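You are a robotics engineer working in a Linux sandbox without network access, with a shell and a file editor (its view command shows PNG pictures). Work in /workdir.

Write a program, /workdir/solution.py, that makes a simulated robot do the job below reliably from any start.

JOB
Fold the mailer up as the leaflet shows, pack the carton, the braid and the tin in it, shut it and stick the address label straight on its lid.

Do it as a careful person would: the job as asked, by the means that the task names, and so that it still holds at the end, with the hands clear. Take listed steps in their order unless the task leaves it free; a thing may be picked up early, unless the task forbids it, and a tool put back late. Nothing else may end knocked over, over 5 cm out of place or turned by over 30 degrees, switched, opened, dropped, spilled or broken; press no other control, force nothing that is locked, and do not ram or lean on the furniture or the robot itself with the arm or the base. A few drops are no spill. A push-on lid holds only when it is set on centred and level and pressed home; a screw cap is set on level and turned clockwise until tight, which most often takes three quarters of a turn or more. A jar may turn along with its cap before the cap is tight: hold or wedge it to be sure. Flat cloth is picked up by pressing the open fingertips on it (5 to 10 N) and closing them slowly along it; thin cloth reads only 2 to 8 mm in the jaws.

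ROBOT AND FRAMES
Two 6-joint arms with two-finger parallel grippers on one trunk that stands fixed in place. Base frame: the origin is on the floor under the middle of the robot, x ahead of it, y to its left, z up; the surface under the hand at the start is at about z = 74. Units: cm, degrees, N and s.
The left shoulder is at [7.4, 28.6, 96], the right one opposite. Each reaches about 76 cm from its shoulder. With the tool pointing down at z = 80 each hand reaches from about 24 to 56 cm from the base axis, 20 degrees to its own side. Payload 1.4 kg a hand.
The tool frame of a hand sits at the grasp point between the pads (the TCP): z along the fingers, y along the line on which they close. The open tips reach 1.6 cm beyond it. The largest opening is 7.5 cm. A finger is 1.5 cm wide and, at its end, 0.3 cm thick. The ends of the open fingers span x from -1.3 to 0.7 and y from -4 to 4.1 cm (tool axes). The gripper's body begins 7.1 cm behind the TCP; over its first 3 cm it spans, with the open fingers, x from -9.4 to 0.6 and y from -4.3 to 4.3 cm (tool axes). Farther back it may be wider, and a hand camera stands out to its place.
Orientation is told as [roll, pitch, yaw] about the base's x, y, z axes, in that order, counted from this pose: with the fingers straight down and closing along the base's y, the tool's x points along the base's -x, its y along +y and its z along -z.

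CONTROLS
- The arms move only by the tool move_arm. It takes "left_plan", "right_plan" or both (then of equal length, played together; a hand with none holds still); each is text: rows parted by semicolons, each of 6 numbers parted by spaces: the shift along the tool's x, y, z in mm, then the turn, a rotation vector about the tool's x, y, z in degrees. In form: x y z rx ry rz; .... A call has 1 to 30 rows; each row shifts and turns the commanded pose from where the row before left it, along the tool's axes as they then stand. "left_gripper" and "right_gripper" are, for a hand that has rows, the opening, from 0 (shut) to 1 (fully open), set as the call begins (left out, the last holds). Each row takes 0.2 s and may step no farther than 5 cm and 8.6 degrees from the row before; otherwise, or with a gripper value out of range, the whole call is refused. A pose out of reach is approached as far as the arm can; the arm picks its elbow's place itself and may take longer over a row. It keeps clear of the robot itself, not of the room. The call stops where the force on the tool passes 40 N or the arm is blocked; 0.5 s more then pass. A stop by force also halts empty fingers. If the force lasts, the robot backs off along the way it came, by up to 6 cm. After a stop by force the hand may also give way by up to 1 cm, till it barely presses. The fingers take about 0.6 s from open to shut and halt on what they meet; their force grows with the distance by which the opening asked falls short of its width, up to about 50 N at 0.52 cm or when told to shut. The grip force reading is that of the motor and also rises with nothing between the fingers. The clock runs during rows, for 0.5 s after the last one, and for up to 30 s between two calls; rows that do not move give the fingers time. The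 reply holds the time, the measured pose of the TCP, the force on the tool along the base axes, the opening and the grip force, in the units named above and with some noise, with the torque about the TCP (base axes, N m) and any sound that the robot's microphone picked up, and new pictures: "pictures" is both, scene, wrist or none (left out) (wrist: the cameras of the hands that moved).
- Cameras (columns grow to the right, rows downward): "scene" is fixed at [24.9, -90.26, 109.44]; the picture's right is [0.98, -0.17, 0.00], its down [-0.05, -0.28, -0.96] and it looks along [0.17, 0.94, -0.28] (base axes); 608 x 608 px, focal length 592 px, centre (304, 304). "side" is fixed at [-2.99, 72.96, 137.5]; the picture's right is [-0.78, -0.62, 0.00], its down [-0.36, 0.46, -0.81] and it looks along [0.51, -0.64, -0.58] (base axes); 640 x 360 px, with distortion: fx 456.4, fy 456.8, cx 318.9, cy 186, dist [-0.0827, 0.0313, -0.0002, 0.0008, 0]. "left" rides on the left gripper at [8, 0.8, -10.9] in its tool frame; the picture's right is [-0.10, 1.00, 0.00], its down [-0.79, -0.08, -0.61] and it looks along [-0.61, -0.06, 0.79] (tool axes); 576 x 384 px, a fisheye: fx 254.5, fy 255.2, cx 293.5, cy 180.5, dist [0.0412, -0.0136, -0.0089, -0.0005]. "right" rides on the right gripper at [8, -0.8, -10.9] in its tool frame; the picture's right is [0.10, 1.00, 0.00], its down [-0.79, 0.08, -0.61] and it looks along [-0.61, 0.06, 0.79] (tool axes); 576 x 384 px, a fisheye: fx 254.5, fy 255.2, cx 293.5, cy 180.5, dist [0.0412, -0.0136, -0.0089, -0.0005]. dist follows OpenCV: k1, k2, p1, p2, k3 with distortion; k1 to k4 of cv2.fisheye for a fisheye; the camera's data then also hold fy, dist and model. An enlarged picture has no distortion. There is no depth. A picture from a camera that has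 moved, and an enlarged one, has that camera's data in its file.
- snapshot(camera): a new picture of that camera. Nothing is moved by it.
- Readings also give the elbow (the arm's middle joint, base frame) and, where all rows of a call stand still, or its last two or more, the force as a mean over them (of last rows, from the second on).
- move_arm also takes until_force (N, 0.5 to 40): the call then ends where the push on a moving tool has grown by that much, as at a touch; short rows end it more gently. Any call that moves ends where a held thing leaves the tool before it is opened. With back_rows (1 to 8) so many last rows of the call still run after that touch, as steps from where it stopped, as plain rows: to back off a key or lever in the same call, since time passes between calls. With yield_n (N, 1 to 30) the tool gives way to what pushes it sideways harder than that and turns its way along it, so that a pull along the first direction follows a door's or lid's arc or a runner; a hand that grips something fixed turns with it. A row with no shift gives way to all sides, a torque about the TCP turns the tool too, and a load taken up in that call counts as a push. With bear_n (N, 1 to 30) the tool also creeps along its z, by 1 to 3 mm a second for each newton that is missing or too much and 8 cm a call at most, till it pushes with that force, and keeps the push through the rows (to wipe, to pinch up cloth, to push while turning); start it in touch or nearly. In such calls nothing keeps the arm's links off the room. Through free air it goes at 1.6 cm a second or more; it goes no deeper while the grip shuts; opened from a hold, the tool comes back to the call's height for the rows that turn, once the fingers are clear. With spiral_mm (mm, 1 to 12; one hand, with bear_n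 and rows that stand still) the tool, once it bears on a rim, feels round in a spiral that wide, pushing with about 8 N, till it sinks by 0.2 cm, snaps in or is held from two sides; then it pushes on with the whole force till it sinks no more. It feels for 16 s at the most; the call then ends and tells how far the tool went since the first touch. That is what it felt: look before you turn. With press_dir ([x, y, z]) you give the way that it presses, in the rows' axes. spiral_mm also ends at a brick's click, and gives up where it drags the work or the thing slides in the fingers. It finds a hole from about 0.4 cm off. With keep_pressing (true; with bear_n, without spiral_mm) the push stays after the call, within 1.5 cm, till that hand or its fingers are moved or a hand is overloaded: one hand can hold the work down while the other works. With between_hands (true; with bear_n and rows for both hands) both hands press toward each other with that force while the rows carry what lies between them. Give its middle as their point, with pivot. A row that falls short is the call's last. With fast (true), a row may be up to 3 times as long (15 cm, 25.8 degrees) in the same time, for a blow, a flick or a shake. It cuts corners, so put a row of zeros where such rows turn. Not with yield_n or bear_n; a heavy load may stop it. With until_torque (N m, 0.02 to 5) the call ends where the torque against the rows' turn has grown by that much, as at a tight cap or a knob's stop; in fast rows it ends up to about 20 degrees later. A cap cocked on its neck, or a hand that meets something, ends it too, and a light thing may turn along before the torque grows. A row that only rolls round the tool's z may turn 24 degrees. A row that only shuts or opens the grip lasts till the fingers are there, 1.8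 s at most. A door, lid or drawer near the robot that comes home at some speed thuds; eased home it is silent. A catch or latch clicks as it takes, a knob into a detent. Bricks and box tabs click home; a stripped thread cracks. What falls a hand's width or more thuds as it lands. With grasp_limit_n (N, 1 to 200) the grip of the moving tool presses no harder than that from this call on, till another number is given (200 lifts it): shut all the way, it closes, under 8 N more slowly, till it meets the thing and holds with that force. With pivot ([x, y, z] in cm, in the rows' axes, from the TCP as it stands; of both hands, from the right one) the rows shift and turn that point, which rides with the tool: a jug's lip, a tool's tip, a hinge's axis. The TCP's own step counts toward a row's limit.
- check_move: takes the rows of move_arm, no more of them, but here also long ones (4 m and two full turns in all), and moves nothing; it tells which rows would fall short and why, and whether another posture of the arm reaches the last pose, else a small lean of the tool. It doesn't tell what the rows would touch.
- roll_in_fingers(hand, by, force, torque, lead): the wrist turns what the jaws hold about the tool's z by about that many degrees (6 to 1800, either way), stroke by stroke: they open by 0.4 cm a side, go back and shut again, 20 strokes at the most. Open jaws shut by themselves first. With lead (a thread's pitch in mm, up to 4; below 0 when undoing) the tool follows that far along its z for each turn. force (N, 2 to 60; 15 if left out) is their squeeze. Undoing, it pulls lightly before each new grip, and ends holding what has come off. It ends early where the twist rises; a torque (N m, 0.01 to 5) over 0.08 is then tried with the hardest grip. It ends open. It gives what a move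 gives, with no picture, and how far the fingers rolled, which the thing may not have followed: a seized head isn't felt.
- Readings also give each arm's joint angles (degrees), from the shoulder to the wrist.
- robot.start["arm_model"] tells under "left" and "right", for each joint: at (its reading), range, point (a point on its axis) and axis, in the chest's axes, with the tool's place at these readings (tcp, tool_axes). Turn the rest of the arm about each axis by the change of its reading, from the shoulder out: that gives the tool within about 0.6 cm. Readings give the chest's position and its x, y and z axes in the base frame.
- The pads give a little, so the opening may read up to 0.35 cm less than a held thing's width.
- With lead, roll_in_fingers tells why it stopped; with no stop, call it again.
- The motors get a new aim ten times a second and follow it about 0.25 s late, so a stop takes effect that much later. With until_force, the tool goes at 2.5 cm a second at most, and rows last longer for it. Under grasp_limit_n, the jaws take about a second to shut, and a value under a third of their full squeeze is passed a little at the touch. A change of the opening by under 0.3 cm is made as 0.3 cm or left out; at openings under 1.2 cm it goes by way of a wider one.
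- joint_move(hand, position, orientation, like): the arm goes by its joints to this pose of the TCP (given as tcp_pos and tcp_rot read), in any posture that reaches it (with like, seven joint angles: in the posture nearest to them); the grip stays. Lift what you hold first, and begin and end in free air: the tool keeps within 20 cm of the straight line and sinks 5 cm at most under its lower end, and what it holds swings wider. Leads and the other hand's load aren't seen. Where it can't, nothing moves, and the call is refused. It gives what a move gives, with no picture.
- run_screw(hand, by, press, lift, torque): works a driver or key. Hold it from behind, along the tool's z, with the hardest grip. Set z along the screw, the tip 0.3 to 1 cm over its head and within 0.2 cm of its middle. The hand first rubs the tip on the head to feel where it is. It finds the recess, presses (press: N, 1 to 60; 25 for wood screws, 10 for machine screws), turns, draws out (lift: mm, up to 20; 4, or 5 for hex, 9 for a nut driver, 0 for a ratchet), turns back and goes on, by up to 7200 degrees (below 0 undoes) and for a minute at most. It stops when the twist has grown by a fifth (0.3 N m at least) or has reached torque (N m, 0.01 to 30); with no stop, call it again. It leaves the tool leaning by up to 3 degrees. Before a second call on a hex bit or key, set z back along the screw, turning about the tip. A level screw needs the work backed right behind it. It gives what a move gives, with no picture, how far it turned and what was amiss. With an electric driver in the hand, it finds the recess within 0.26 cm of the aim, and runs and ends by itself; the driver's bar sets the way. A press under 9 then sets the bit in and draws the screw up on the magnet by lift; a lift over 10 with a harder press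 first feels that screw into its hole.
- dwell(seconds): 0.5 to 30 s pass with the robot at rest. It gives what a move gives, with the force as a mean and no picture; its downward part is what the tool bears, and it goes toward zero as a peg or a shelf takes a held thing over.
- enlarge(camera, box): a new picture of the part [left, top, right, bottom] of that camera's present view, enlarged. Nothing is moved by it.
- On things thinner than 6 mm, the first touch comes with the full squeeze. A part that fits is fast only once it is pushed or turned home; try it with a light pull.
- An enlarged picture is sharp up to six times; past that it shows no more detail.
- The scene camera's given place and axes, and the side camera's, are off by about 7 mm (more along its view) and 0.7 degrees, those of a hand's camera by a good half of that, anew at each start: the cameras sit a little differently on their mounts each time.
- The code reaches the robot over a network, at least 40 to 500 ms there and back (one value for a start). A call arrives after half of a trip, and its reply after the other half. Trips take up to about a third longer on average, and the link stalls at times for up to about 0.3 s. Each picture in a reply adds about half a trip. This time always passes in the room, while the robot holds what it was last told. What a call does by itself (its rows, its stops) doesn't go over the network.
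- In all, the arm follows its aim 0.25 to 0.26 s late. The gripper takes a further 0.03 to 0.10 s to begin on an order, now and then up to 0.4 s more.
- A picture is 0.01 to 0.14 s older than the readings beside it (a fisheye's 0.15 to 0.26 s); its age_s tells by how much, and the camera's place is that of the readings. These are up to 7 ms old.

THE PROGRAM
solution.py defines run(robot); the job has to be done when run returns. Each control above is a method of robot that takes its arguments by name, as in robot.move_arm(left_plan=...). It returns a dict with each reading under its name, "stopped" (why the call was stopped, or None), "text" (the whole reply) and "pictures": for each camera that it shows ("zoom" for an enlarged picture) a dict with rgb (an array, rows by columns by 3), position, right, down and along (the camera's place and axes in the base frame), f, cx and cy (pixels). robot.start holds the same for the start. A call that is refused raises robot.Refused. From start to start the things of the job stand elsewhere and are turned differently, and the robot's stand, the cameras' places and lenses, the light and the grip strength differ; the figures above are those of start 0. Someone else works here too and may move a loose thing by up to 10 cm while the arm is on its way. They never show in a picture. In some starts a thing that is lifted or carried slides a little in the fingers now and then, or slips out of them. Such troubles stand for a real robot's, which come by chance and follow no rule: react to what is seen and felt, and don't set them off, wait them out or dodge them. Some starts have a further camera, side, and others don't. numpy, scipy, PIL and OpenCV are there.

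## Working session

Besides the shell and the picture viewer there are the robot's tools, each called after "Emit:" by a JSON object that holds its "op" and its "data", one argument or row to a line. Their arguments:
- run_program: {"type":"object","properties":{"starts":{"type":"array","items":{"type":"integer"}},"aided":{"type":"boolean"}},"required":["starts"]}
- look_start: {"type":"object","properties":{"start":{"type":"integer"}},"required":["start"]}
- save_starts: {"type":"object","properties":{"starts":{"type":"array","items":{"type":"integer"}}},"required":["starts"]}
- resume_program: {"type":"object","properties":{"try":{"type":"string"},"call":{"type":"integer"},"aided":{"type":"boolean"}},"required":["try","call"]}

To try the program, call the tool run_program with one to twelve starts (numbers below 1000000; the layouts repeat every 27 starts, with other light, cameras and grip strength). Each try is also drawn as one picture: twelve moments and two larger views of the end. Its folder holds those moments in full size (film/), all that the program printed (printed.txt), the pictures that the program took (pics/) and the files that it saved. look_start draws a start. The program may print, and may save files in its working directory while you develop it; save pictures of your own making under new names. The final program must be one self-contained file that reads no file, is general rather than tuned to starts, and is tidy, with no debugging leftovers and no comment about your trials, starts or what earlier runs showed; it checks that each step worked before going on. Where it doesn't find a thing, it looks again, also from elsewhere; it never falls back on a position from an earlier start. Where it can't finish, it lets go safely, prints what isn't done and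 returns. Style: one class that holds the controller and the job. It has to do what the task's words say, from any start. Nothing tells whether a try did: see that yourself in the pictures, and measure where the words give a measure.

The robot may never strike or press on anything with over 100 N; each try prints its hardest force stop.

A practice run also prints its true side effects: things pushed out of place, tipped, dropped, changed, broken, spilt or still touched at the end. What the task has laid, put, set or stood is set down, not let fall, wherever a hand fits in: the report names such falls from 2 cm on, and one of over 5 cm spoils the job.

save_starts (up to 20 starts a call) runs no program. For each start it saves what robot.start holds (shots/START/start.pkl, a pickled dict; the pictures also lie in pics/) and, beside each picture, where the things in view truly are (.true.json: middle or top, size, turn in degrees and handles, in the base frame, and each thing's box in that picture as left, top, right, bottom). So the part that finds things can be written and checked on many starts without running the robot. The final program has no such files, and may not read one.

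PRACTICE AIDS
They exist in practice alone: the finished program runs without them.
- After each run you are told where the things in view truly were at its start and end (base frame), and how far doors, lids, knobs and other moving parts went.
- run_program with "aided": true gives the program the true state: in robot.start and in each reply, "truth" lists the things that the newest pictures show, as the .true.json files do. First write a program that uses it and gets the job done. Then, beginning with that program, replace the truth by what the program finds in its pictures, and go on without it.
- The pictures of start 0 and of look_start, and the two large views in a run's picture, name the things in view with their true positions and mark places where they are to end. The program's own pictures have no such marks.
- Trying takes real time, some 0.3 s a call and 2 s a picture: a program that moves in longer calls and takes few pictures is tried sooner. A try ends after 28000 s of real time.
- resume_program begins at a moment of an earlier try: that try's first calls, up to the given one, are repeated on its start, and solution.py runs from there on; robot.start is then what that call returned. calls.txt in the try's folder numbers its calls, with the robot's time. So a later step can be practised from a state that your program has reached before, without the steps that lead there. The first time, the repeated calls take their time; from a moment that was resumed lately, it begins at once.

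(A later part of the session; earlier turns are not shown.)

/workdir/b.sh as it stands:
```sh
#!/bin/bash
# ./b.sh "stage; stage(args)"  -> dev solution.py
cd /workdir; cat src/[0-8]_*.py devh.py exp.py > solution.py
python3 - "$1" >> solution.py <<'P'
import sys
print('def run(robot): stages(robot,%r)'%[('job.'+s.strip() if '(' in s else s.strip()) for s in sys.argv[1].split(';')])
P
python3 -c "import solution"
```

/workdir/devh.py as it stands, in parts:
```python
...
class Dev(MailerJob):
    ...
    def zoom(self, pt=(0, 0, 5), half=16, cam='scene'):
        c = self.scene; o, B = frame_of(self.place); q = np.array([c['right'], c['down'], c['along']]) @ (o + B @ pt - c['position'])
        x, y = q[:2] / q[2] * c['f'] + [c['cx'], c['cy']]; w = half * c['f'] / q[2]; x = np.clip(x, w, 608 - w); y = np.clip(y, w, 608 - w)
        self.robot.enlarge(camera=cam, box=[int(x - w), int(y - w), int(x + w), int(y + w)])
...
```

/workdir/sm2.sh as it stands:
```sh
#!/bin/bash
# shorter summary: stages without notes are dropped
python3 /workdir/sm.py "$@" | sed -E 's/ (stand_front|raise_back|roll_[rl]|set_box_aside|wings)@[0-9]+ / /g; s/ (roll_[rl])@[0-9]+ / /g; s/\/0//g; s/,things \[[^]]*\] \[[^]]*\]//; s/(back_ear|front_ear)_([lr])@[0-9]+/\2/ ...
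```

Emit:
{"op": "run_program", "data": {
  "starts": [605,609,616,612,607,613],
  "aided": true
}}

```text
start 605: the program ran to its end; ended at 874 s after 438 calls; force stops 0; side effects: none; picture: runs/095_start605/film.png
truly, at the start (base frame, cm): mailer middle [42.0, -1.5, 74.1], turned -145.0 degrees; carton middle [36.0, -42.5, 75.2], turned -90.0 degrees; mailer inside top [42.2, -1.8, 74.3], turned -145.0 degrees; braid middle [44.2, -43.0, 75.2], turned -97.0 degrees; tin middle [52.5, -43.5, 75.2], turned -85.0 degrees; address label middle [48.8, 30.5, 81.5], turned -83.0 degrees; mailer right lid wing middle [43.0, -21.9, 74.1], turned to 0.0 degrees (shut 90.0, open 0.0); mailer right back ear middle [37.7, -15.0, 74.1], turned to 0.0 degrees (shut 90.0, open 0.0); mailer right inner wall middle [24.9, -13.5, 74.1], turned to -0.0 degrees (shut 90.0, open 0.0); mailer right wall top middle [28.0, -11.2, 74.1], turned to -0.0 degrees (shut 90.0, open 0.0); order tray middle [44.2, -43.0, 74.6], turned -93.0 degrees; mailer right outer wall middle [31.3, -8.9, 74.1], turned to -0.0 degrees (shut 90.0, open 0.0); mailer lid middle [52.0, -15.8, 74.1], turned to -0.0 degrees (shut 90.0, open 0.0); label feeder middle [52.8, 31.0, 77.7], turned -83.0 degrees; mailer back wall middle [47.0, -8.7, 74.1], turned to -0.0 degrees (shut 90.0, open 0.0); mailer tuck flap middle [56.7, -22.5, 74.1], turned to -0.0 degrees (shut 90.0, open 0.0)
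truly, at the end (base frame, cm): mailer middle [42.0, -5.5, 74.1], turned -86.0 degrees; carton middle [42.5, -2.8, 75.1], turned 4.0 degrees; mailer inside top [42.4, -5.5, 74.3], turned -86.0 degrees; braid middle [42.7, -8.7, 75.1], turned 3.0 degrees; tin middle [42.5, -2.8, 76.7], turned -52.0 degrees; address label middle [42.6, -8.0, 81.4], turned -86.0 degrees; mailer right wall top middle [42.6, -14.5, 81.5], turned to 88.4 degrees (shut 90.0, open 0.0); mailer right front ear middle [39.7, -14.7, 77.7], turned to 89.5 degrees (shut 90.0, open 0.0); mailer right lid wing middle [42.8, -13.1, 78.6], turned to 103.0 degrees (shut 90.0, open 0.0); mailer right outer wall middle [42.6, -14.8, 77.8], turned to 89.6 degrees (shut 90.0, open 0.0); mailer right inner wall middle [42.6, -14.1, 77.9], turned to 91.1 degrees (shut 90.0, open 0.0); mailer right back ear middle [45.4, -14.3, 77.6], turned to 89.5 degrees (shut 90.0, open 0.0); mailer left wall top middle [41.5, 3.5, 81.5], turned to 86.3 degrees (shut 90.0, open 0.0); mailer lid middle [42.1, -5.5, 81.2], turned to 91.5 degrees (shut 90.0, open 0.0); mailer left outer wall middle [41.5, 3.8, 77.8], turned to 89.6 degrees (shut 90.0, open 0.0); mailer left front ear middle [38.6, 3.3, 77.7], turned to 89.5 degrees (shut 90.0, open 0.0)
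truly, parts that move: mailer right lid wing turns from 90 (shut) to 0 (open) degrees: 0 at the start, 0 to 172 on the way, 103 at the end; mailer right back ear turns from 90 (shut) to 0 (open) degrees: 0 at the start, 0 to 172 on the way, 89.5 at the end; mailer right inner wall turns from 90 (shut) to 0 (open) degrees: -0 at the start, -0 to 111.7 on the way, 91.1 at the end; mailer right wall top turns from 90 (shut) to 0 (open) degrees: -0 at the start, -0 to 98.6 on the way, 88.4 at the end; mailer right outer wall turns from 90 (shut) to 0 (open) degrees: -0 at the start, -0 to 90.4 on the way, 89.6 at the end; mailer lid turns from 90 (shut) to 0 (open) degrees: -0 at the start, -0.6 to 91.5 on the way, 91.5 at the end; mailer back wall turns from 90 (shut) to 0 (open) degrees: -0 at the start, -0.1 to 91.1 on the way, 91 at the end; mailer tuck flap turns from 90 (shut) to 0 (open) degrees: -0 at the start, -0 to 114.2 on the way, 88.1 at the end

start 609: the program ran to its end; ended at 671 s after 370 calls; force stops 0; side effects: none; picture: runs/095_start609/film.png
truly, at the start (base frame, cm): mailer middle [47.8, 5.3, 74.1], turned -64.0 degrees; carton middle [58.6, -28.9, 75.2], turned 96.0 degrees; mailer inside top [48.1, 5.5, 74.3], turned -64.0 degrees; braid middle [50.4, -29.3, 75.2], turned 89.0 degrees; tin middle [42.1, -29.8, 75.2], turned 101.0 degrees; address label middle [50.3, 43.8, 81.5], turned -76.0 degrees; mailer left front ear middle [35.1, 11.7, 74.1], turned to -0.0 degrees (shut 90.0, open 0.0); mailer left outer wall middle [42.1, 17.0, 74.1], turned to -0.0 degrees (shut 90.0, open 0.0); mailer left wall top middle [40.4, 20.6, 74.1], turned to 0.0 degrees (shut 90.0, open 0.0); mailer left inner wall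 middle [38.7, 24.1, 74.1], turned to 0.0 degrees (shut 90.0, open 0.0); mailer front wall middle [39.9, 1.5, 74.1], turned to 0.0 degrees (shut 90.0, open 0.0); mailer left back ear middle [50.7, 19.2, 74.1], turned to 0.0 degrees (shut 90.0, open 0.0); mailer back wall middle [55.7, 9.1, 74.1], turned to -0.0 degrees (shut 90.0, open 0.0); mailer right front ear middle [44.9, -8.6, 74.1], turned to -0.0 degrees (shut 90.0, open 0.0); mailer right outer wall middle [53.4, -6.4, 74.1], turned to -0.0 degrees (shut 90.0, open 0.0); mailer left lid wing middle [58.7, 22.6, 74.1], turned to 0.0 degrees (shut 90.0, open 0.0)
truly, at the end (base frame, cm): mailer middle [42.5, 0.3, 74.1], turned -88.0 degrees; carton middle [42.7, 3.3, 75.1], turned -177.0 degrees; mailer inside top [42.9, 0.3, 74.3], turned -88.0 degrees; braid middle [43.0, -2.8, 75.1], turned 3.0 degrees; tin middle [42.7, 2.9, 76.7], turned 94.0 degrees; address label middle [43.0, -2.2, 81.4], turned -88.0 degrees; mailer right wall top middle [42.9, -8.7, 81.5], turned to 88.8 degrees (shut 90.0, open 0.0); mailer right front ear middle [40.0, -8.8, 77.7], turned to 89.5 degrees (shut 90.0, open 0.0); mailer right lid wing middle [43.1, -7.3, 78.6], turned to 102.9 degrees (shut 90.0, open 0.0); mailer right outer wall middle [42.9, -9.0, 77.8], turned to 89.6 degrees (shut 90.0, open 0.0); mailer right inner wall middle [42.9, -8.3, 77.9], turned to 90.7 degrees (shut 90.0, open 0.0); mailer right back ear middle [45.7, -8.6, 77.6], turned to 89.5 degrees (shut 90.0, open 0.0); mailer left wall top middle [42.1, 9.3, 81.5], turned to 86.3 degrees (shut 90.0, open 0.0); mailer lid middle [42.5, 0.3, 81.2], turned to 91.5 degrees (shut 90.0, open 0.0); mailer left outer wall middle [42.1, 9.6, 77.8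], turned to 89.6 degrees (shut 90.0, open 0.0); mailer left front ear middle [39.2, 9.2, 77.7], turned to 89.5 degrees (shut 90.0, open 0.0)
truly, parts that move: mailer left front ear turns from 90 (shut) to 0 (open) degrees: -0 at the start, -46.9 to 172 on the way, 89.5 at the end; mailer left outer wall turns from 90 (shut) to 0 (open) degrees: -0 at the start, -0 to 90.5 on the way, 89.6 at the end; mailer left wall top turns from 90 (shut) to 0 (open) degrees: 0 at the start, 0 to 98.7 on the way, 86.3 at the end; mailer left inner wall turns from 90 (shut) to 0 (open) degrees: 0 at the start, 0 to 110.7 on the way, 93.1 at the end; mailer front wall turns from 90 (shut) to 0 (open) degrees: 0 at the start, 0 to 151.8 on the way, 89.3 at the end; mailer left back ear turns from 90 (shut) to 0 (open) degrees: 0 at the start, 0 to 172 on the way, 89.5 at the end; mailer back wall turns from 90 (shut) to 0 (open) degrees: -0 at the start, -0.1 to 91.1 on the way, 91 at the end; mailer right front ear turns from 90 (shut) to 0 (open) degrees: -0 at the start, -46.9 to 172 on the way, 89.5 at the end

start 616: the program ran to its end; ended at 771 s after 407 calls; force stops 0; side effects: none; picture: runs/095_start616/film.png
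truly, at the start (base frame, cm): mailer middle [42.4, -17.4, 74.1], turned -111.0 degrees; carton middle [45.2, -43.7, 75.2], turned -108.0 degrees; mailer inside top [42.7, -17.5, 74.3], turned -111.0 degrees; braid middle [52.8, -46.7, 75.2], turned -115.0 degrees; tin middle [60.6, -49.7, 75.2], turned -103.0 degrees; address label middle [44.3, 24.7, 81.5], turned -58.0 degrees; mailer left front ear middle [38.4, -3.7, 74.1], turned to -0.0 degrees (shut 90.0, open 0.0); mailer right inner wall middle [34.7, -36.8, 74.1], turned to 0.0 degrees (shut 90.0, open 0.0); mailer front wall middle [34.2, -14.2, 74.1], turned to -0.0 degrees (shut 90.0, open 0.0); mailer right wall top middle [36.1, -33.2, 74.1], turned to 0.0 degrees (shut 90.0, open 0.0); mailer right outer wall middle [37.6, -29.5, 74.1], turned to -0.0 degrees (shut 90.0, open 0.0); mailer left outer wall middle [47.1, -5.3, 74.1], turned to -0.0 degrees (shut 90.0, open 0.0); mailer left wall top middle [48.6, -1.6, 74.1], turned to 0.0 degrees (shut 90.0, open 0.0); mailer right front ear middle [30.2, -24.7, 74.1], turned to -0.0 degrees (shut 90.0, open 0.0); mailer left inner wall middle [50.0, 2.1, 74.1], turned to 0.0 degrees (shut 90.0, open 0.0); mailer right back ear middle [46.3, -31.0, 74.1], turned to 0.0 degrees (shut 90.0, open 0.0)
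truly, at the end (base frame, cm): mailer middle [39.1, -8.8, 74.1], turned -95.0 degrees; carton middle [39.8, -5.9, 75.1], turned -3.0 degrees; mailer inside top [39.5, -8.9, 74.3], turned -95.0 degrees; braid middle [38.8, -11.9, 75.1], turned 176.0 degrees; tin middle [39.8, -5.9, 76.7], turned -77.0 degrees; address label middle [39.5, -11.3, 81.4], turned -95.0 degrees; mailer right wall top middle [38.4, -17.8, 81.5], turned to 87.0 degrees (shut 90.0, open 0.0); mailer right front ear middle [35.5, -17.6, 77.7], turned to 89.5 degrees (shut 90.0, open 0.0); mailer right lid wing middle [38.8, -16.4, 78.6], turned to 103.0 degrees (shut 90.0, open 0.0); mailer right outer wall middle [38.4, -18.2, 77.8], turned to 89.6 degrees (shut 90.0, open 0.0); mailer right inner wall middle [38.4, -17.4, 77.9], turned to 92.4 degrees (shut 90.0, open 0.0); mailer right back ear middle [41.2, -18.0, 77.6], turned to 89.5 degrees (shut 90.0, open 0.0); mailer left wall top middle [39.9, 0.2, 81.5], turned to 86.5 degrees (shut 90.0, open 0.0); mailer lid middle [39.2, -8.8, 81.2], turned to 91.5 degrees (shut 90.0, open 0.0); mailer left outer wall middle [39.9, 0.5, 77.8], turned to 89.6 degrees (shut 90.0, open 0.0); mailer left front ear middle [37.0, 0.4, 77.7], turned to 89.5 degrees (shut 90.0, open 0.0)
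truly, parts that move: mailer left front ear turns from 90 (shut) to 0 (open) degrees: -0 at the start, -44.7 to 172 on the way, 89.5 at the end; mailer right inner wall turns from 90 (shut) to 0 (open) degrees: 0 at the start, 0 to 110.9 on the way, 92.4 at the end; mailer front wall turns from 90 (shut) to 0 (open) degrees: -0 at the start, -0 to 151.2 on the way, 89.3 at the end; mailer right wall top turns from 90 (shut) to 0 (open) degrees: 0 at the start, 0 to 98.6 on the way, 87 at the end; mailer right outer wall turns from 90 (shut) to 0 (open) degrees: -0 at the start, -0 to 90.4 on the way, 89.6 at the end; mailer left outer wall turns from 90 (shut) to 0 (open) degrees: -0 at the start, -0 to 90.4 on the way, 89.6 at the end; mailer left wall top turns from 90 (shut) to 0 (open) degrees: 0 at the start, 0 to 99.1 on the way, 86.5 at the end; mailer right front ear turns from 90 (shut) to 0 (open) degrees: -0 at the start, -44.7 to 172 on the way, 89.5 at the end

start 612: the program ran to its end; ended at 813 s after 384 calls; force stops 0; side effects: none; picture: runs/095_start612/film.png
truly, at the start (base frame, cm): mailer middle [44.4, 11.9, 74.1], turned -68.0 degrees; carton middle [37.1, -23.8, 75.2], turned -89.0 degrees; mailer inside top [44.8, 12.0, 74.3], turned -68.0 degrees; braid middle [45.3, -24.1, 75.2], turned -96.0 degrees; tin middle [53.6, -24.4, 75.2], turned -84.0 degrees; address label middle [40.7, 51.5, 81.5], turned -99.0 degrees; mailer left front ear middle [32.1, 19.0, 74.1], turned to -0.0 degrees (shut 90.0, open 0.0); mailer front wall middle [36.3, 8.5, 74.1], turned to 0.0 degrees (shut 90.0, open 0.0); mailer left outer wall middle [39.5, 23.9, 74.1], turned to -0.0 degrees (shut 90.0, open 0.0); mailer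 left wall top middle [38.0, 27.6, 74.1], turned to 0.0 degrees (shut 90.0, open 0.0); mailer left inner wall middle [36.5, 31.2, 74.1], turned to 0.0 degrees (shut 90.0, open 0.0); mailer right front ear middle [40.7, -1.9, 74.1], turned to -0.0 degrees (shut 90.0, open 0.0); mailer left back ear middle [48.1, 25.6, 74.1], turned to 0.0 degrees (shut 90.0, open 0.0); mailer back wall middle [52.6, 15.2, 74.1], turned to -0.0 degrees (shut 90.0, open 0.0); mailer right outer wall middle [49.3, -0.2, 74.1], turned to -0.0 degrees (shut 90.0, open 0.0); mailer right wall top middle [50.8, -3.9, 74.1], turned to 0.0 degrees (shut 90.0, open 0.0)
truly, at the end (base frame, cm): mailer middle [45.1, 1.9, 74.1], turned -106.0 degrees; carton middle [45.7, 4.4, 75.1], turned 164.0 degrees; mailer inside top [45.4, 1.8, 74.3], turned -106.0 degrees; braid middle [44.1, -1.2, 75.1], turned 165.0 degrees; tin middle [46.2, 4.4, 76.7], turned -110.0 degrees; address label middle [44.7, -0.6, 81.4], turned -105.0 degrees; mailer right wall top middle [42.6, -6.8, 81.5], turned to 88.8 degrees (shut 90.0, open 0.0); mailer right front ear middle [39.8, -5.9, 77.7], turned to 89.9 degrees (shut 90.0, open 0.0); mailer right lid wing middle [43.2, -5.4, 78.6], turned to 103.0 degrees (shut 90.0, open 0.0); mailer right outer wall middle [42.5, -7.1, 77.8], turned to 89.6 degrees (shut 90.0, open 0.0); mailer right inner wall middle [42.7, -6.4, 77.9], turned to 90.6 degrees (shut 90.0, open 0.0); mailer right back ear middle [45.3, -7.5, 77.6], turned to 89.7 degrees (shut 90.0, open 0.0); mailer left wall top middle [47.5, 10.6, 81.5], turned to 86.3 degrees (shut 90.0, open 0.0); mailer lid middle [45.1, 1.9, 81.2], turned to 91.5 degrees (shut 90.0, open 0.0); mailer left outer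 wall middle [47.6, 10.9, 77.8], turned to 89.7 degrees (shut 90.0, open 0.0); mailer left front ear middle [44.7, 11.4, 77.7], turned to 89.9 degrees (shut 90.0, open 0.0)
truly, parts that move: mailer left front ear turns from 90 (shut) to 0 (open) degrees: -0 at the start, -31.1 to 172 on the way, 89.9 at the end; mailer front wall turns from 90 (shut) to 0 (open) degrees: 0 at the start, 0 to 148 on the way, 89.3 at the end; mailer left outer wall turns from 90 (shut) to 0 (open) degrees: -0 at the start, -0 to 90.5 on the way, 89.7 at the end; mailer left wall top turns from 90 (shut) to 0 (open) degrees: 0 at the start, 0 to 98.6 on the way, 86.3 at the end; mailer left inner wall turns from 90 (shut) to 0 (open) degrees: 0 at the start, 0 to 110 on the way, 93.1 at the end; mailer right front ear turns from 90 (shut) to 0 (open) degrees: -0 at the start, -31.1 to 172 on the way, 89.9 at the end; mailer left back ear turns from 90 (shut) to 0 (open) degrees: 0 at the start, 0 to 172 on the way, 89.5 at the end; mailer back wall turns from 90 (shut) to 0 (open) degrees: -0 at the start, -0 to 91.1 on the way, 91 at the end

start 607: the program ran to its end; ended at 847 s after 411 calls; force stops 0; side effects: none; picture: runs/095_start607/film.png
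truly, at the start (base frame, cm): mailer middle [42.8, 3.0, 74.1], turned -132.0 degrees; carton middle [35.4, -37.0, 75.2], turned -101.0 degrees; mailer inside top [43.1, 2.8, 74.3], turned -132.0 degrees; braid middle [43.3, -39.0, 75.2], turned -108.0 degrees; tin middle [51.4, -41.1, 75.2], turned -96.0 degrees; address label middle [41.6, 35.9, 81.5], turned -123.0 degrees; label feeder middle [45.0, 33.7, 77.7], turned -123.0 degrees; mailer right inner wall middle [28.8, -12.4, 74.1], turned to 0.0 degrees (shut 90.0, open 0.0); order tray middle [43.3, -39.0, 74.6], turned -104.0 degrees; mailer right lid wing middle [48.4, -16.7, 74.1], turned to 0.0 degrees (shut 90.0, open 0.0); mailer right back ear middle [41.7, -11.1, 74.1], turned to 0.0 degrees (shut 90.0, open 0.0); mailer right wall top middle [31.4, -9.5, 74.1], turned to 0.0 degrees (shut 90.0, open 0.0); mailer right outer wall middle [34.1, -6.6, 74.1], turned to -0.0 degrees (shut 90.0, open 0.0); mailer lid middle [55.7, -8.7, 74.1], turned to -0.0 degrees (shut 90.0, open 0.0); mailer back wall middle [49.4, -2.9, 74.1], turned to -0.0 degrees (shut 90.0, open 0.0); mailer right front ear middle [28.8, 0.5, 74.1], turned to -0.0 degrees (shut 90.0, open 0.0)
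truly, at the end (base frame, cm): mailer middle [46.1, -6.0, 74.1], turned -109.0 degrees; carton middle [47.7, -3.7, 75.1], turned -19.0 degrees; mailer inside top [46.5, -6.2, 74.3], turned -109.0 degrees; braid middle [45.4, -9.3, 75.1], turned 162.0 degrees; tin middle [48.0, -3.7, 76.7], turned -105.0 degrees; address label middle [45.3, -8.3, 81.4], turned -110.0 degrees; mailer right wall top middle [43.1, -14.5, 81.5], turned to 90.3 degrees (shut 90.0, open 0.0); mailer right front ear middle [40.4, -13.6, 77.7], turned to 89.9 degrees (shut 90.0, open 0.0); mailer right outer wall middle [43.0, -14.9, 77.8], turned to 89.6 degrees (shut 90.0, open 0.0); mailer right lid wing middle [43.8, -13.3, 78.6], turned to 103.0 degrees (shut 90.0, open 0.0); mailer right inner wall middle [43.2, -14.2, 77.9], turned to 89.1 degrees (shut 90.0, open 0.0); mailer right back ear middle [45.7, -15.4, 77.6], turned to 89.9 degrees (shut 90.0, open 0.0); mailer left wall top middle [49.1, 2.5, 81.5], turned to 89.7 degrees (shut 90.0, open 0.0); mailer lid middle [46.1, -6.0, 81.2], turned to 91.5 degrees (shut 90.0, open 0.0); mailer left outer wall middle [49.2, 2.8, 77.8], turned to 89.6 degrees (shut 90.0, open 0.0); mailer left front ear middle [46.3, 3.4, 77.7], turned to 89.9 degrees (shut 90.0, open 0.0)
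truly, parts that move: mailer right inner wall turns from 90 (shut) to 0 (open) degrees: 0 at the start, 0 to 110.1 on the way, 89.1 at the end; mailer right lid wing turns from 90 (shut) to 0 (open) degrees: 0 at the start, 0 to 172 on the way, 103 at the end; mailer right back ear turns from 90 (shut) to 0 (open) degrees: 0 at the start, 0 to 172 on the way, 89.9 at the end; mailer right wall top turns from 90 (shut) to 0 (open) degrees: 0 at the start, 0 to 98.4 on the way, 90.3 at the end; mailer right outer wall turns from 90 (shut) to 0 (open) degrees: -0 at the start, -0 to 90.5 on the way, 89.6 at the end; mailer lid turns from 90 (shut) to 0 (open) degrees: -0 at the start, -0.3 to 91.5 on the way, 91.5 at the end; mailer back wall turns from 90 (shut) to 0 (open) degrees: -0 at the start, -0 to 91.1 on the way, 91 at the end; mailer right front ear turns from 90 (shut) to 0 (open) degrees: -0 at the start, -43.1 to 172 on the way, 89.9 at the end

start 613: the program ran to its end; ended at 793 s after 390 calls; force stops 0; side effects: none; picture: runs/095_start613/film.png
truly, at the start (base frame, cm): mailer middle [41.7, -7.9, 74.1], turned -116.0 degrees; carton middle [38.6, -39.0, 75.2], turned -116.0 degrees; mailer inside top [42.1, -8.0, 74.3], turned -116.0 degrees; braid middle [45.7, -43.0, 75.2], turned -123.0 degrees; tin middle [53.0, -47.0, 75.2], turned -111.0 degrees; address label middle [48.8, 35.8, 81.5], turned -124.0 degrees; mailer right inner wall middle [32.5, -26.6, 74.1], turned to 0.0 degrees (shut 90.0, open 0.0); mailer right wall top middle [34.3, -23.1, 74.1], turned to 0.0 degrees (shut 90.0, open 0.0); mailer right outer wall middle [36.0, -19.5, 74.1], turned to -0.0 degrees (shut 90.0, open 0.0); mailer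 right back ear middle [44.5, -21.8, 74.1], turned to 0.0 degrees (shut 90.0, open 0.0); label feeder middle [52.1, 33.6, 77.7], turned -124.0 degrees; mailer right front ear middle [29.0, -14.2, 74.1], turned to -0.0 degrees (shut 90.0, open 0.0); order tray middle [45.7, -43.0, 74.6], turned -119.0 degrees; mailer right lid wing middle [52.5, -25.3, 74.1], turned to 0.0 degrees (shut 90.0, open 0.0); mailer back wall middle [49.7, -11.7, 74.1], turned to -0.0 degrees (shut 90.0, open 0.0); mailer front wall middle [33.9, -4.0, 74.1], turned to 0.0 degrees (shut 90.0, open 0.0)
truly, at the end (base frame, cm): mailer middle [43.3, -1.7, 74.1], turned -110.0 degrees; carton middle [44.5, 0.9, 75.1], turned 160.0 degrees; mailer inside top [43.7, -1.8, 74.3], turned -110.0 degrees; braid middle [41.9, -4.7, 75.1], turned 160.0 degrees; tin middle [44.9, 0.7, 76.7], turned -101.0 degrees; address label middle [43.3, -4.3, 81.4], turned -109.0 degrees; mailer right wall top middle [40.2, -10.1, 81.5], turned to 87.5 degrees (shut 90.0, open 0.0); mailer right front ear middle [37.5, -9.1, 77.7], turned to 90.0 degrees (shut 90.0, open 0.0); mailer right outer wall middle [40.1, -10.4, 77.8], turned to 89.7 degrees (shut 90.0, open 0.0); mailer right lid wing middle [40.9, -8.9, 78.6], turned to 103.0 degrees (shut 90.0, open 0.0); mailer right inner wall middle [40.3, -9.8, 77.9], turned to 91.9 degrees (shut 90.0, open 0.0); mailer right back ear middle [42.8, -11.1, 77.6], turned to 90.0 degrees (shut 90.0, open 0.0); mailer left wall top middle [46.5, 6.8, 81.5], turned to 89.5 degrees (shut 90.0, open 0.0); mailer lid middle [43.4, -1.7, 81.2], turned to 91.5 degrees (shut 90.0, open 0.0); label feeder middle [52.1, 33.6, 77.7], turned -124.0 degrees; mailer left outer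 wall middle [46.6, 7.1, 77.8], turned to 89.6 degrees (shut 90.0, open 0.0)
truly, parts that move: mailer right inner wall turns from 90 (shut) to 0 (open) degrees: 0 at the start, 0 to 109.8 on the way, 91.9 at the end; mailer right wall top turns from 90 (shut) to 0 (open) degrees: 0 at the start, 0 to 98.8 on the way, 87.5 at the end; mailer right outer wall turns from 90 (shut) to 0 (open) degrees: -0 at the start, -0 to 90.5 on the way, 89.7 at the end; mailer right back ear turns from 90 (shut) to 0 (open) degrees: 0 at the start, 0 to 172 on the way, 90 at the end; mailer right front ear turns from 90 (shut) to 0 (open) degrees: -0 at the start, -30.2 to 172 on the way, 90 at the end; mailer right lid wing turns from 90 (shut) to 0 (open) degrees: 0 at the start, -0.1 to 172 on the way, 103 at the end; mailer back wall turns from 90 (shut) to 0 (open) degrees: -0 at the start, -0 to 91.1 on the way, 91 at the end; mailer front wall turns from 90 (shut) to 0 (open) degrees: 0 at the start, 0 to 147.8 on the way, 89.3 at the end
```

```bash
cd /workdir; ./sm2.sh 095
```

```text
# 047_start2 stand_front@66:STOP86r,STOP86l,ERR Trouble('a move was cut short: stopped in row 6 (left hand): the force on the tool passed its limit at 40 N (the readings are from after the stop); the commanded pose is now the measured one') stand_front_wall:826 bite:786 work:560 move:536 drive:906 drive:528,1 END 87 real 73
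  off [0.6 0.9 0.5]
# 048_start2 stand_front@66:1,26,96,48,STOP97r,STOP97l,ERR Trouble('a move was cut short: stopped in row 23 (right hand): the force on the tool passed its limit at 45 N (the readings are from after the stop); the commanded pose is now the measured one') stand_front_wall:838 work:560 move:536 drive:907 drive:528,149 END 98 real 114
  off [0.6 0.8 1. ]
# 049_start2 stand_front@66:144,77 front_ears@86:110/104 END 113 real 160
  off [0.7 0.4 0.9]
# 050_start2 stand_front@66:150,89 l:STOP93r,STOP93l,ERR Trouble('a move was cut short: stopped in row 3 (left hand): the force on the tool passed its limit at 52 N (the readings are from after the stop); the commanded pose is now the measured one') crease_front_ear:869 move:536 drive:898 drive:528 END 94 real 125
  off [0.6 0.3 0.7]
# 051_start2 l:93/90 r:93/88 raise_back@115:28,38,38,35,28,28 END 136 real 155
  off [0.6 0.5 0.7]
# 052_start2 l:105/100 r:99/100 raise_back@115:32,68,84,86,86 roll_r@137:TILT7,STOP151r,ERR Trouble('a move was cut short: stopped in row 4 (right hand): the held thing left the tool; the commanded pose is now the measured one') roll_side:940 go:539 move:536 drive:972 drive:528 END 152 real 239
  off [0.6 0.6 1.1]
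# 053_start2 roll_r@137:TILT38,TILT38 take_by_r@164 shift_box((38,-1,-90))@168 roll_l@170:TILT39,TILT40,TILT22,TILT16,TILT16,TILT16,TILT16,TILT16 END 196 real 176
  off [ -7.2  -5.4 -46.8] roll_r(5.5 7.1 42.7) roll_l(-5.5 -7.1 -42.7)
# 054_start2 lock_r@149:97,70,70,70,ERR AssertionError() lock_side:984,70 END 161 real 95
# 055_start2 lock_r@149:98,71,70,70,70,70,71,ERR AssertionError() lock_side:993,71 END 167 real 60
# 056_start2 x1@149 END 173 real 79
# 057_start2 x1@149:click END 170 real 75
# 058_start2 x1@149 END 166 real 64
# 059_start2 x1@149 END 160 real 41
# 060_start2 x1@149 END 167 real 64
# 061_start2 lock_r@147:98,71,75,click,85 change_hands@166:(37.5 -1 -90 0) lock_l@185:98,70,69,click,85 END 203 real 279
  off [0.8 0.5 0.9]
# 062_start2 x2@203 flaps@209 shut_lid@235 END 269 real 211
  off [0.7 0.6 1. ]
# 063_start2 x2@203 shut_lid@229 END 255 real 172
  off [0.7 0.6 1.2]
# 064_start2 x3@255 END 264 real 11
# 065_start2 x3@255:L10,L7 x4@262 END 279 real 43
# 066_start2 x5@279:ERR Trouble("a pose is out of the left hand's reach") x5:1305 go:612 move:599 drive:1224 drive:566 plan:585 command_for:540 END 283 real 11
  off [0.8 0.5 1. ]
# 067_start2 x4@262 x5@272:STOP276l,ERR Trouble('a move was cut short: out of reach') x5:1304 go:612 move:599 drive:1224 drive:575 END 277 real 37
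  off [0.7 0.5 1.1]
# 068_start2 x5@272 x6@286 END 298 real 81
  off [0.8 0.5 1.1]
# 069_start2 x7@209 pack_good_c@211:c0(-70.0),c6(-21.2),c8(-21.2),c6(-21.2),slid [-0.45  0.   -2.48] 0.01 pack_good_b@232:b8(-30.0),b7(-29.4),b7(-25.6),b7(-27.5),slid [ 0.11  0.   -2.  ] 0.59 pack_good_t@253:t8(0.0),t8(0.0),t5(0.0),slid [ -1.32  -0.26 -23.  ] 0.19 x8@272 END 277 real 120
Traceback (most recent call last):
  File "/workdir/sm.py", line 42, in <module>
    elif s.startswith('== held'): notes.append('held(%.1f %.1f %.2f)'%tuple(num(s)))
                                               ~~~~~~~~~~~~~~~~~~~~~~^~~~~~~~~~~~~~
TypeError: not all arguments converted during string formatting
```

```bash
cd /workdir; ./sm2.sh 6; cp -r src src_095
```

```text
# 095_start605 edge 28 square_up@11:(39 -0.5 -90 0) r:91/93 l:91/93 stand_front@79:152,91 l:98/94 r:104/96 raise_back@130:34,70,87,88 lock_r@162:98,71,65,71,click change_hands@214:(38.5 0 -87.5 0) lock_l@233:99,70,70,70,click pack@296:c9,c9,c9,IN(-2.9 0.7 1 0.9),b8,b9,b9,IN(3.2 0.6 1 0.8),t9,t9,t8,IN(-3.1 0.7 0.9) fold_tuck@376:tuck103/108,tuck103/108 shut_lid@384:lid91/60 stick_label@400:L10,L7,plan(-0.5 0 45 -1),held(-0.1 -0.3 0.98),stuck(-0.2 1.00) END 438 real 1528
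  off [-0.1 -0.   0.3]
# 095_start607 edge 23 square_up@11:(39 0 -90 0) r:86/93 l:90/93 stand_front@72:151,90 l:85/96 r:97/96 raise_back@123:32,68,85,86 lock_r@155:98,70,65,70,click change_hands@209:(38.5 -13 -90 0) lock_l@228:99,70,click pack@260:c6,c8,c7,IN(-3.1 0.5 1 0.8),b8,b8(-0.4),b8(-0.1),IN(3.2 0.3 4 0.8),t9,t9(0.1),t6,IN(-3.3 0.8 0.9) fold_tuck@340:tuck104/108,tuck104/108 shut_lid@348:lid91/60 stick_label@364:L5,L5,plan(1.4 0 45 1),L6,L5,held(-0.6 -0.3 1.00),stuck(0.3 0.50) END 411 real 1441
  off [ 0.1 -0.   0.2]
# 095_start609 edge 28 square_up@11:(39 3.5 -90 0) r:91/91 l:89/91 stand_front@72:152,91 l:91/96 r:94/95 raise_back@123:31,66,84,85 lock_r@155:96,70,click change_hands@179:(38.5 0 -90 0) lock_l@198:99,69,click pack@228:c8,c9,c7,IN(-3.3 0.4 1 0.9),b8,b9(-0.3),b8,IN(2.7 0.5 3 0.8),t7,t9,t6,IN(-3.4 0.5 0.9) fold_tuck@308:tuck103/108,tuck103/108 shut_lid@316:lid87/60 stick_label@332:L9,L8,plan(-0.5 0 45 -1),held(-0.2 1.0 0.98),stuck(0.9 0.91) END 370 real 1160
  off [0.1 0.1 0. ]
# 095_start612 edge 23 square_up@11:(39 10 -90 0) r:84/93,AGREE0.83,84/93,AGREE0.83 l:90/94 stand_front@73:148,88 l:91/96 r:97/95 raise_back@124:31,69,86,87 lock_r@156:98,71,click change_hands@185:(38.5 0 -90 0) lock_l@204:99,70,click pack@233:c8,c8,c6,IN(-3.3 -0.3 -0 0.9),b8,b9(-0.1),b8(-0.3),IN(2.9 -0.3 2 0.8),t9,t9,t8,IN(-3.7 0.5 0.9) fold_tuck@313:tuck101/108,tuck101/108 shut_lid@321:lid87/60 stick_label@337:L6,L5,plan(1.2 0 45 1),L7,L5,held(-0.2 0.1 1.00),stuck(2.2 0.91) END 384 real 1347
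  off [-0.   0.   0.3] back_ear_r(-0.8 0.5 0.7) back_ear_r(-0.8 0.5 0.7)
# 095_start613 edge 28 square_up@11:(39 0 -90 0) r:92/94 l:91/93 stand_front@73:148,88 l:94/96 r:95/96 raise_back@124:34,71,88,88 lock_r@156:99,78,67,70,click change_hands@190:(38.5 0 -87.5 0) lock_l@209:99,73,click pack@239:c6,c8,c6,IN(-3.3 0.3 -1 0.9),b8,b9,b8,IN(3.1 -0.3 -1 0.8),t9,t9,t7,IN(-3.5 1.0 0.9) fold_tuck@319:tuck103/108,tuck103/108 shut_lid@327:lid87/60 stick_label@342:L10,L10,plan(1.3 0 45 1),L10,L10,held(-0.5 -1.6 0.98),stuck(2.5 0.75) END 390 real 1325
  off [-0.  -0.   0.1]
# 095_start616 edge 28 square_up@11:(39 -5 -90 0) r:90/92 l:90/92 stand_front@72:151,90 l:92/94 r:99/95 raise_back@123:34,70,87,88 lock_r@155:99,69,64,70,click change_hands@216:(38 -0.5 -80 0) lock_l@235:99,70,click pack@266:c9,c9,c8,IN(-3.4 0.6 0 0.9),b8,b9(-0.0),b8(-0.4),IN(2.7 0.1 1 0.8),t9,t9,t8(0.1),IN(-3.5 0.6 0.9) fold_tuck@346:tuck102/107,tuck102/107 shut_lid@354:lid91/61 stick_label@369:L10,L9,plan(-0.5 0 45 -1),held(-0.3 -0.6 0.98),stuck(1.0 0.87) END 407 real 1351
  off [-0.  -0.  -0.1]
```

View /workdir/runs/095_start605/film.png

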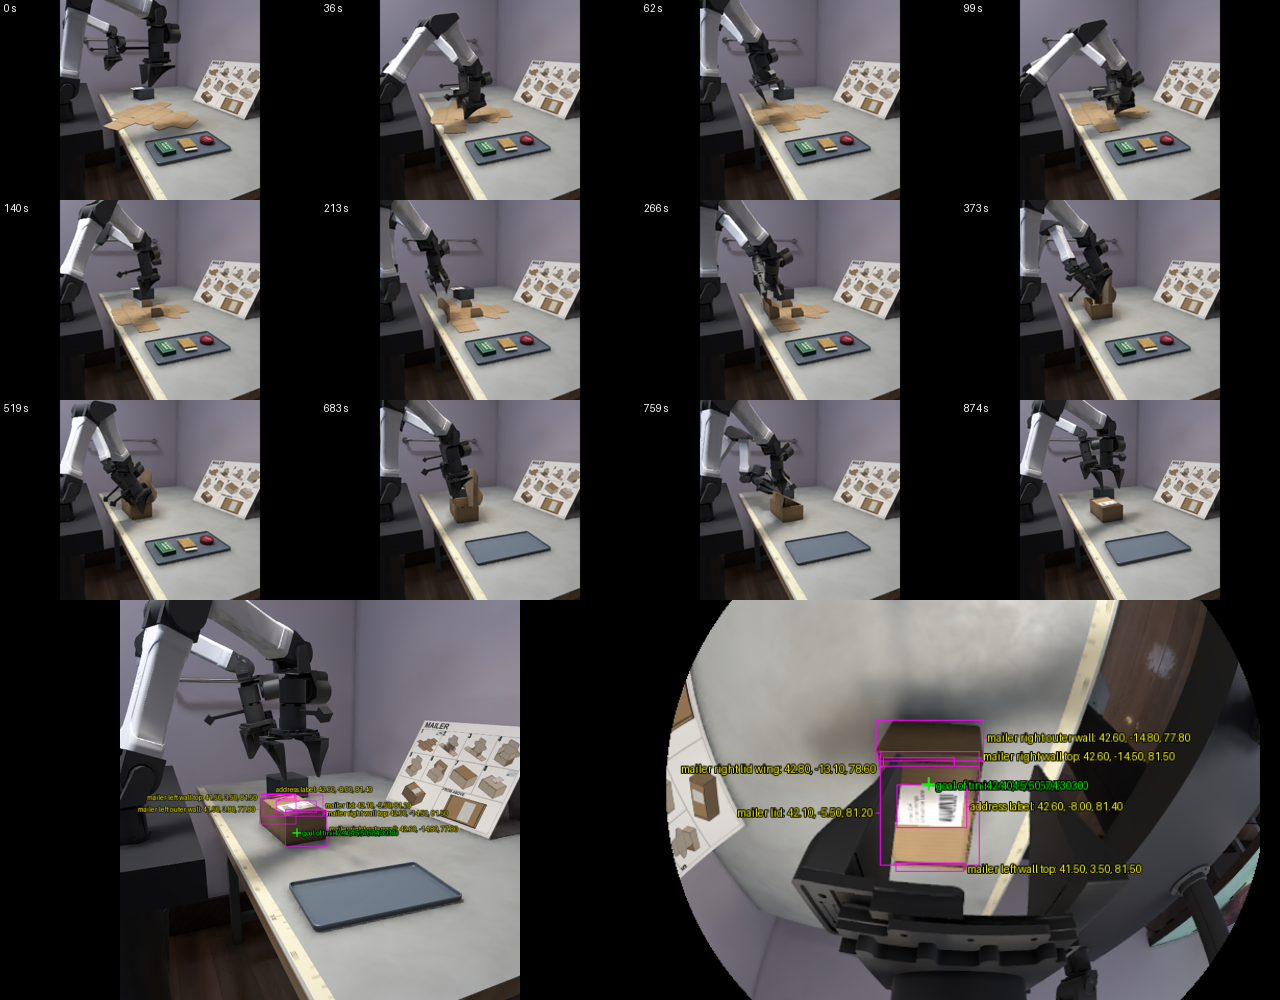

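```bash
cd /workdir; ls runs | head -5; ls runs/001*/pics runs/002*/pics | head -30; ls v
```

```text
004_start11
005_start5
006_start7
007_start7
a.png
m.png
m2.pngls: cannot access 'runs/001*/pics': No such file or directory
ls: cannot access 'runs/002*/pics': No such file or directory
```

```bash
cd /workdir; cat > solution.py <<'P'
def run(robot):
    robot.enlarge(camera='scene', box=[440, 130, 608, 330])
    robot.enlarge(camera='scene', box=[480, 230, 590, 320])
P
```

```text
(no output)
```

Emit:
{"op": "run_program", "data": {
  "starts": [605],
  "aided": true
}}

```text
start 605: the program ran to its end; ended at 1 s after 2 calls; force stops 0; side effects: none; picture: runs/096_start605/film.png
truly, at the start (base frame, cm): mailer middle [42.0, -1.5, 74.1], turned -145.0 degrees; carton middle [36.0, -42.5, 75.2], turned -90.0 degrees; mailer inside top [42.2, -1.8, 74.3], turned -145.0 degrees; braid middle [44.2, -43.0, 75.2], turned -97.0 degrees; tin middle [52.5, -43.5, 75.2], turned -85.0 degrees; address label middle [48.8, 30.5, 81.5], turned -83.0 degrees; mailer right lid wing middle [43.0, -21.9, 74.1], turned to 0.0 degrees (shut 90.0, open 0.0); mailer right back ear middle [37.7, -15.0, 74.1], turned to 0.0 degrees (shut 90.0, open 0.0); mailer right inner wall middle [24.9, -13.5, 74.1], turned to -0.0 degrees (shut 90.0, open 0.0); mailer right wall top middle [28.0, -11.2, 74.1], turned to -0.0 degrees (shut 90.0, open 0.0); order tray middle [44.2, -43.0, 74.6], turned -93.0 degrees; mailer right outer wall middle [31.3, -8.9, 74.1], turned to -0.0 degrees (shut 90.0, open 0.0); mailer lid middle [52.0, -15.8, 74.1], turned to -0.0 degrees (shut 90.0, open 0.0); label feeder middle [52.8, 31.0, 77.7], turned -83.0 degrees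; mailer back wall middle [47.0, -8.7, 74.1], turned to -0.0 degrees (shut 90.0, open 0.0); mailer tuck flap middle [56.7, -22.5, 74.1], turned to -0.0 degrees (shut 90.0, open 0.0)
truly, at the end (base frame, cm): mailer middle [42.0, -1.5, 74.1], turned -145.0 degrees; carton middle [36.0, -42.5, 75.2], turned -90.0 degrees; mailer inside top [42.2, -1.8, 74.3], turned -145.0 degrees; braid middle [44.2, -43.0, 75.2], turned -97.0 degrees; tin middle [52.5, -43.5, 75.2], turned -85.0 degrees; address label middle [48.8, 30.5, 81.5], turned -83.0 degrees; mailer right lid wing middle [43.0, -21.9, 74.1], turned to 0.0 degrees (shut 90.0, open 0.0); mailer right back ear middle [37.7, -15.0, 74.1], turned to 0.0 degrees (shut 90.0, open 0.0); mailer right inner wall middle [24.9, -13.5, 74.1], turned to -0.0 degrees (shut 90.0, open 0.0); mailer right wall top middle [28.0, -11.2, 74.1], turned to -0.0 degrees (shut 90.0, open 0.0); order tray middle [44.2, -43.0, 74.6], turned -93.0 degrees; mailer right outer wall middle [31.3, -8.9, 74.1], turned to -0.0 degrees (shut 90.0, open 0.0); mailer lid middle [52.0, -15.8, 74.1], turned to -0.0 degrees (shut 90.0, open 0.0); label feeder middle [52.8, 31.0, 77.7], turned -83.0 degrees; mailer back wall middle [47.0, -8.7, 74.1], turned to -0.0 degrees (shut 90.0, open 0.0); mailer tuck flap middle [56.7, -22.5, 74.1], turned to -0.0 degrees (shut 90.0, open 0.0)
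truly, parts that move: mailer right lid wing turns from 90 (shut) to 0 (open) degrees: 0 at the start, 0 to 0 on the way, 0 at the end; mailer right back ear turns from 90 (shut) to 0 (open) degrees: 0 at the start, 0 to 0 on the way, 0 at the end; mailer right inner wall turns from 90 (shut) to 0 (open) degrees: -0 at the start, -0 to -0 on the way, -0 at the end; mailer right wall top turns from 90 (shut) to 0 (open) degrees: -0 at the start, -0 to -0 on the way, -0 at the end; mailer right outer wall turns from 90 (shut) to 0 (open) degrees: -0 at the start, -0 to -0 on the way, -0 at the end; mailer lid turns from 90 (shut) to 0 (open) degrees: -0 at the start, -0 to -0 on the way, -0 at the end; mailer back wall turns from 90 (shut) to 0 (open) degrees: -0 at the start, -0 to -0 on the way, -0 at the end; mailer tuck flap turns from 90 (shut) to 0 (open) degrees: -0 at the start, -0 to -0 on the way, -0 at the end
```

```bash
cd /workdir; ./b.sh "$(cat stages1.txt)"; d=$(ls -d runs/* | tail -1); ls $d/pics; python3 - $d <<'P'
import sys,glob
from PIL import Image
ims=[Image.open(f) for f in sorted(glob.glob(sys.argv[1]+'/pics/*zoom.png'))]
m=Image.new('RGB',(sum(i.width for i in ims),max(i.height for i in ims))); x=0
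for i in ims: m.paste(i,(x,0)); x+=i.width
m.save('v/m.png')
P
```

```text
000_left.json
000_left.png
000_right.json
000_right.png
000_scene.json
000_scene.png
000_side.json
000_side.png
001_zoom.json
001_zoom.png
002_zoom.json
002_zoom.png
```

View /workdir/v/m.png

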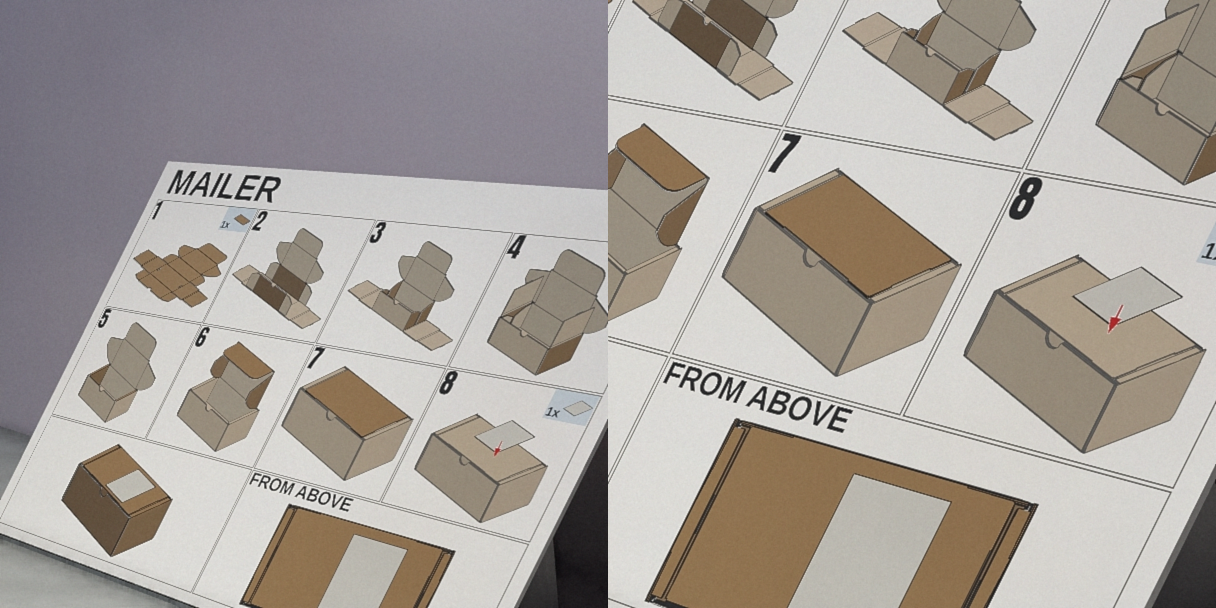

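```bash
cd /workdir; ls shots | tr '\n' ' '; python3 - <<'P'
import glob
from PIL import Image
fs=[glob.glob(f'shots/{k}/pics/*scene.png')+glob.glob(f'shots/{k}/*scene.png') for k in range(27)]
fs=[f[0] for f in fs if f][:12]
m=Image.new('RGB',(1200,900))
for i,f in enumerate(fs): m.paste(Image.open(f).resize((300,300)),(300*(i%4),300*(i//4)))
m.save('v/m.png'); print(fs[:2])
P
```

```text
0 1 10 11 12 13 14 15 16 17 18 19 2 20 21 22 23 24 25 26 3 4 5 6 7 8 9 ['shots/0/pics/000_scene.png', 'shots/1/pics/000_scene.png']
```

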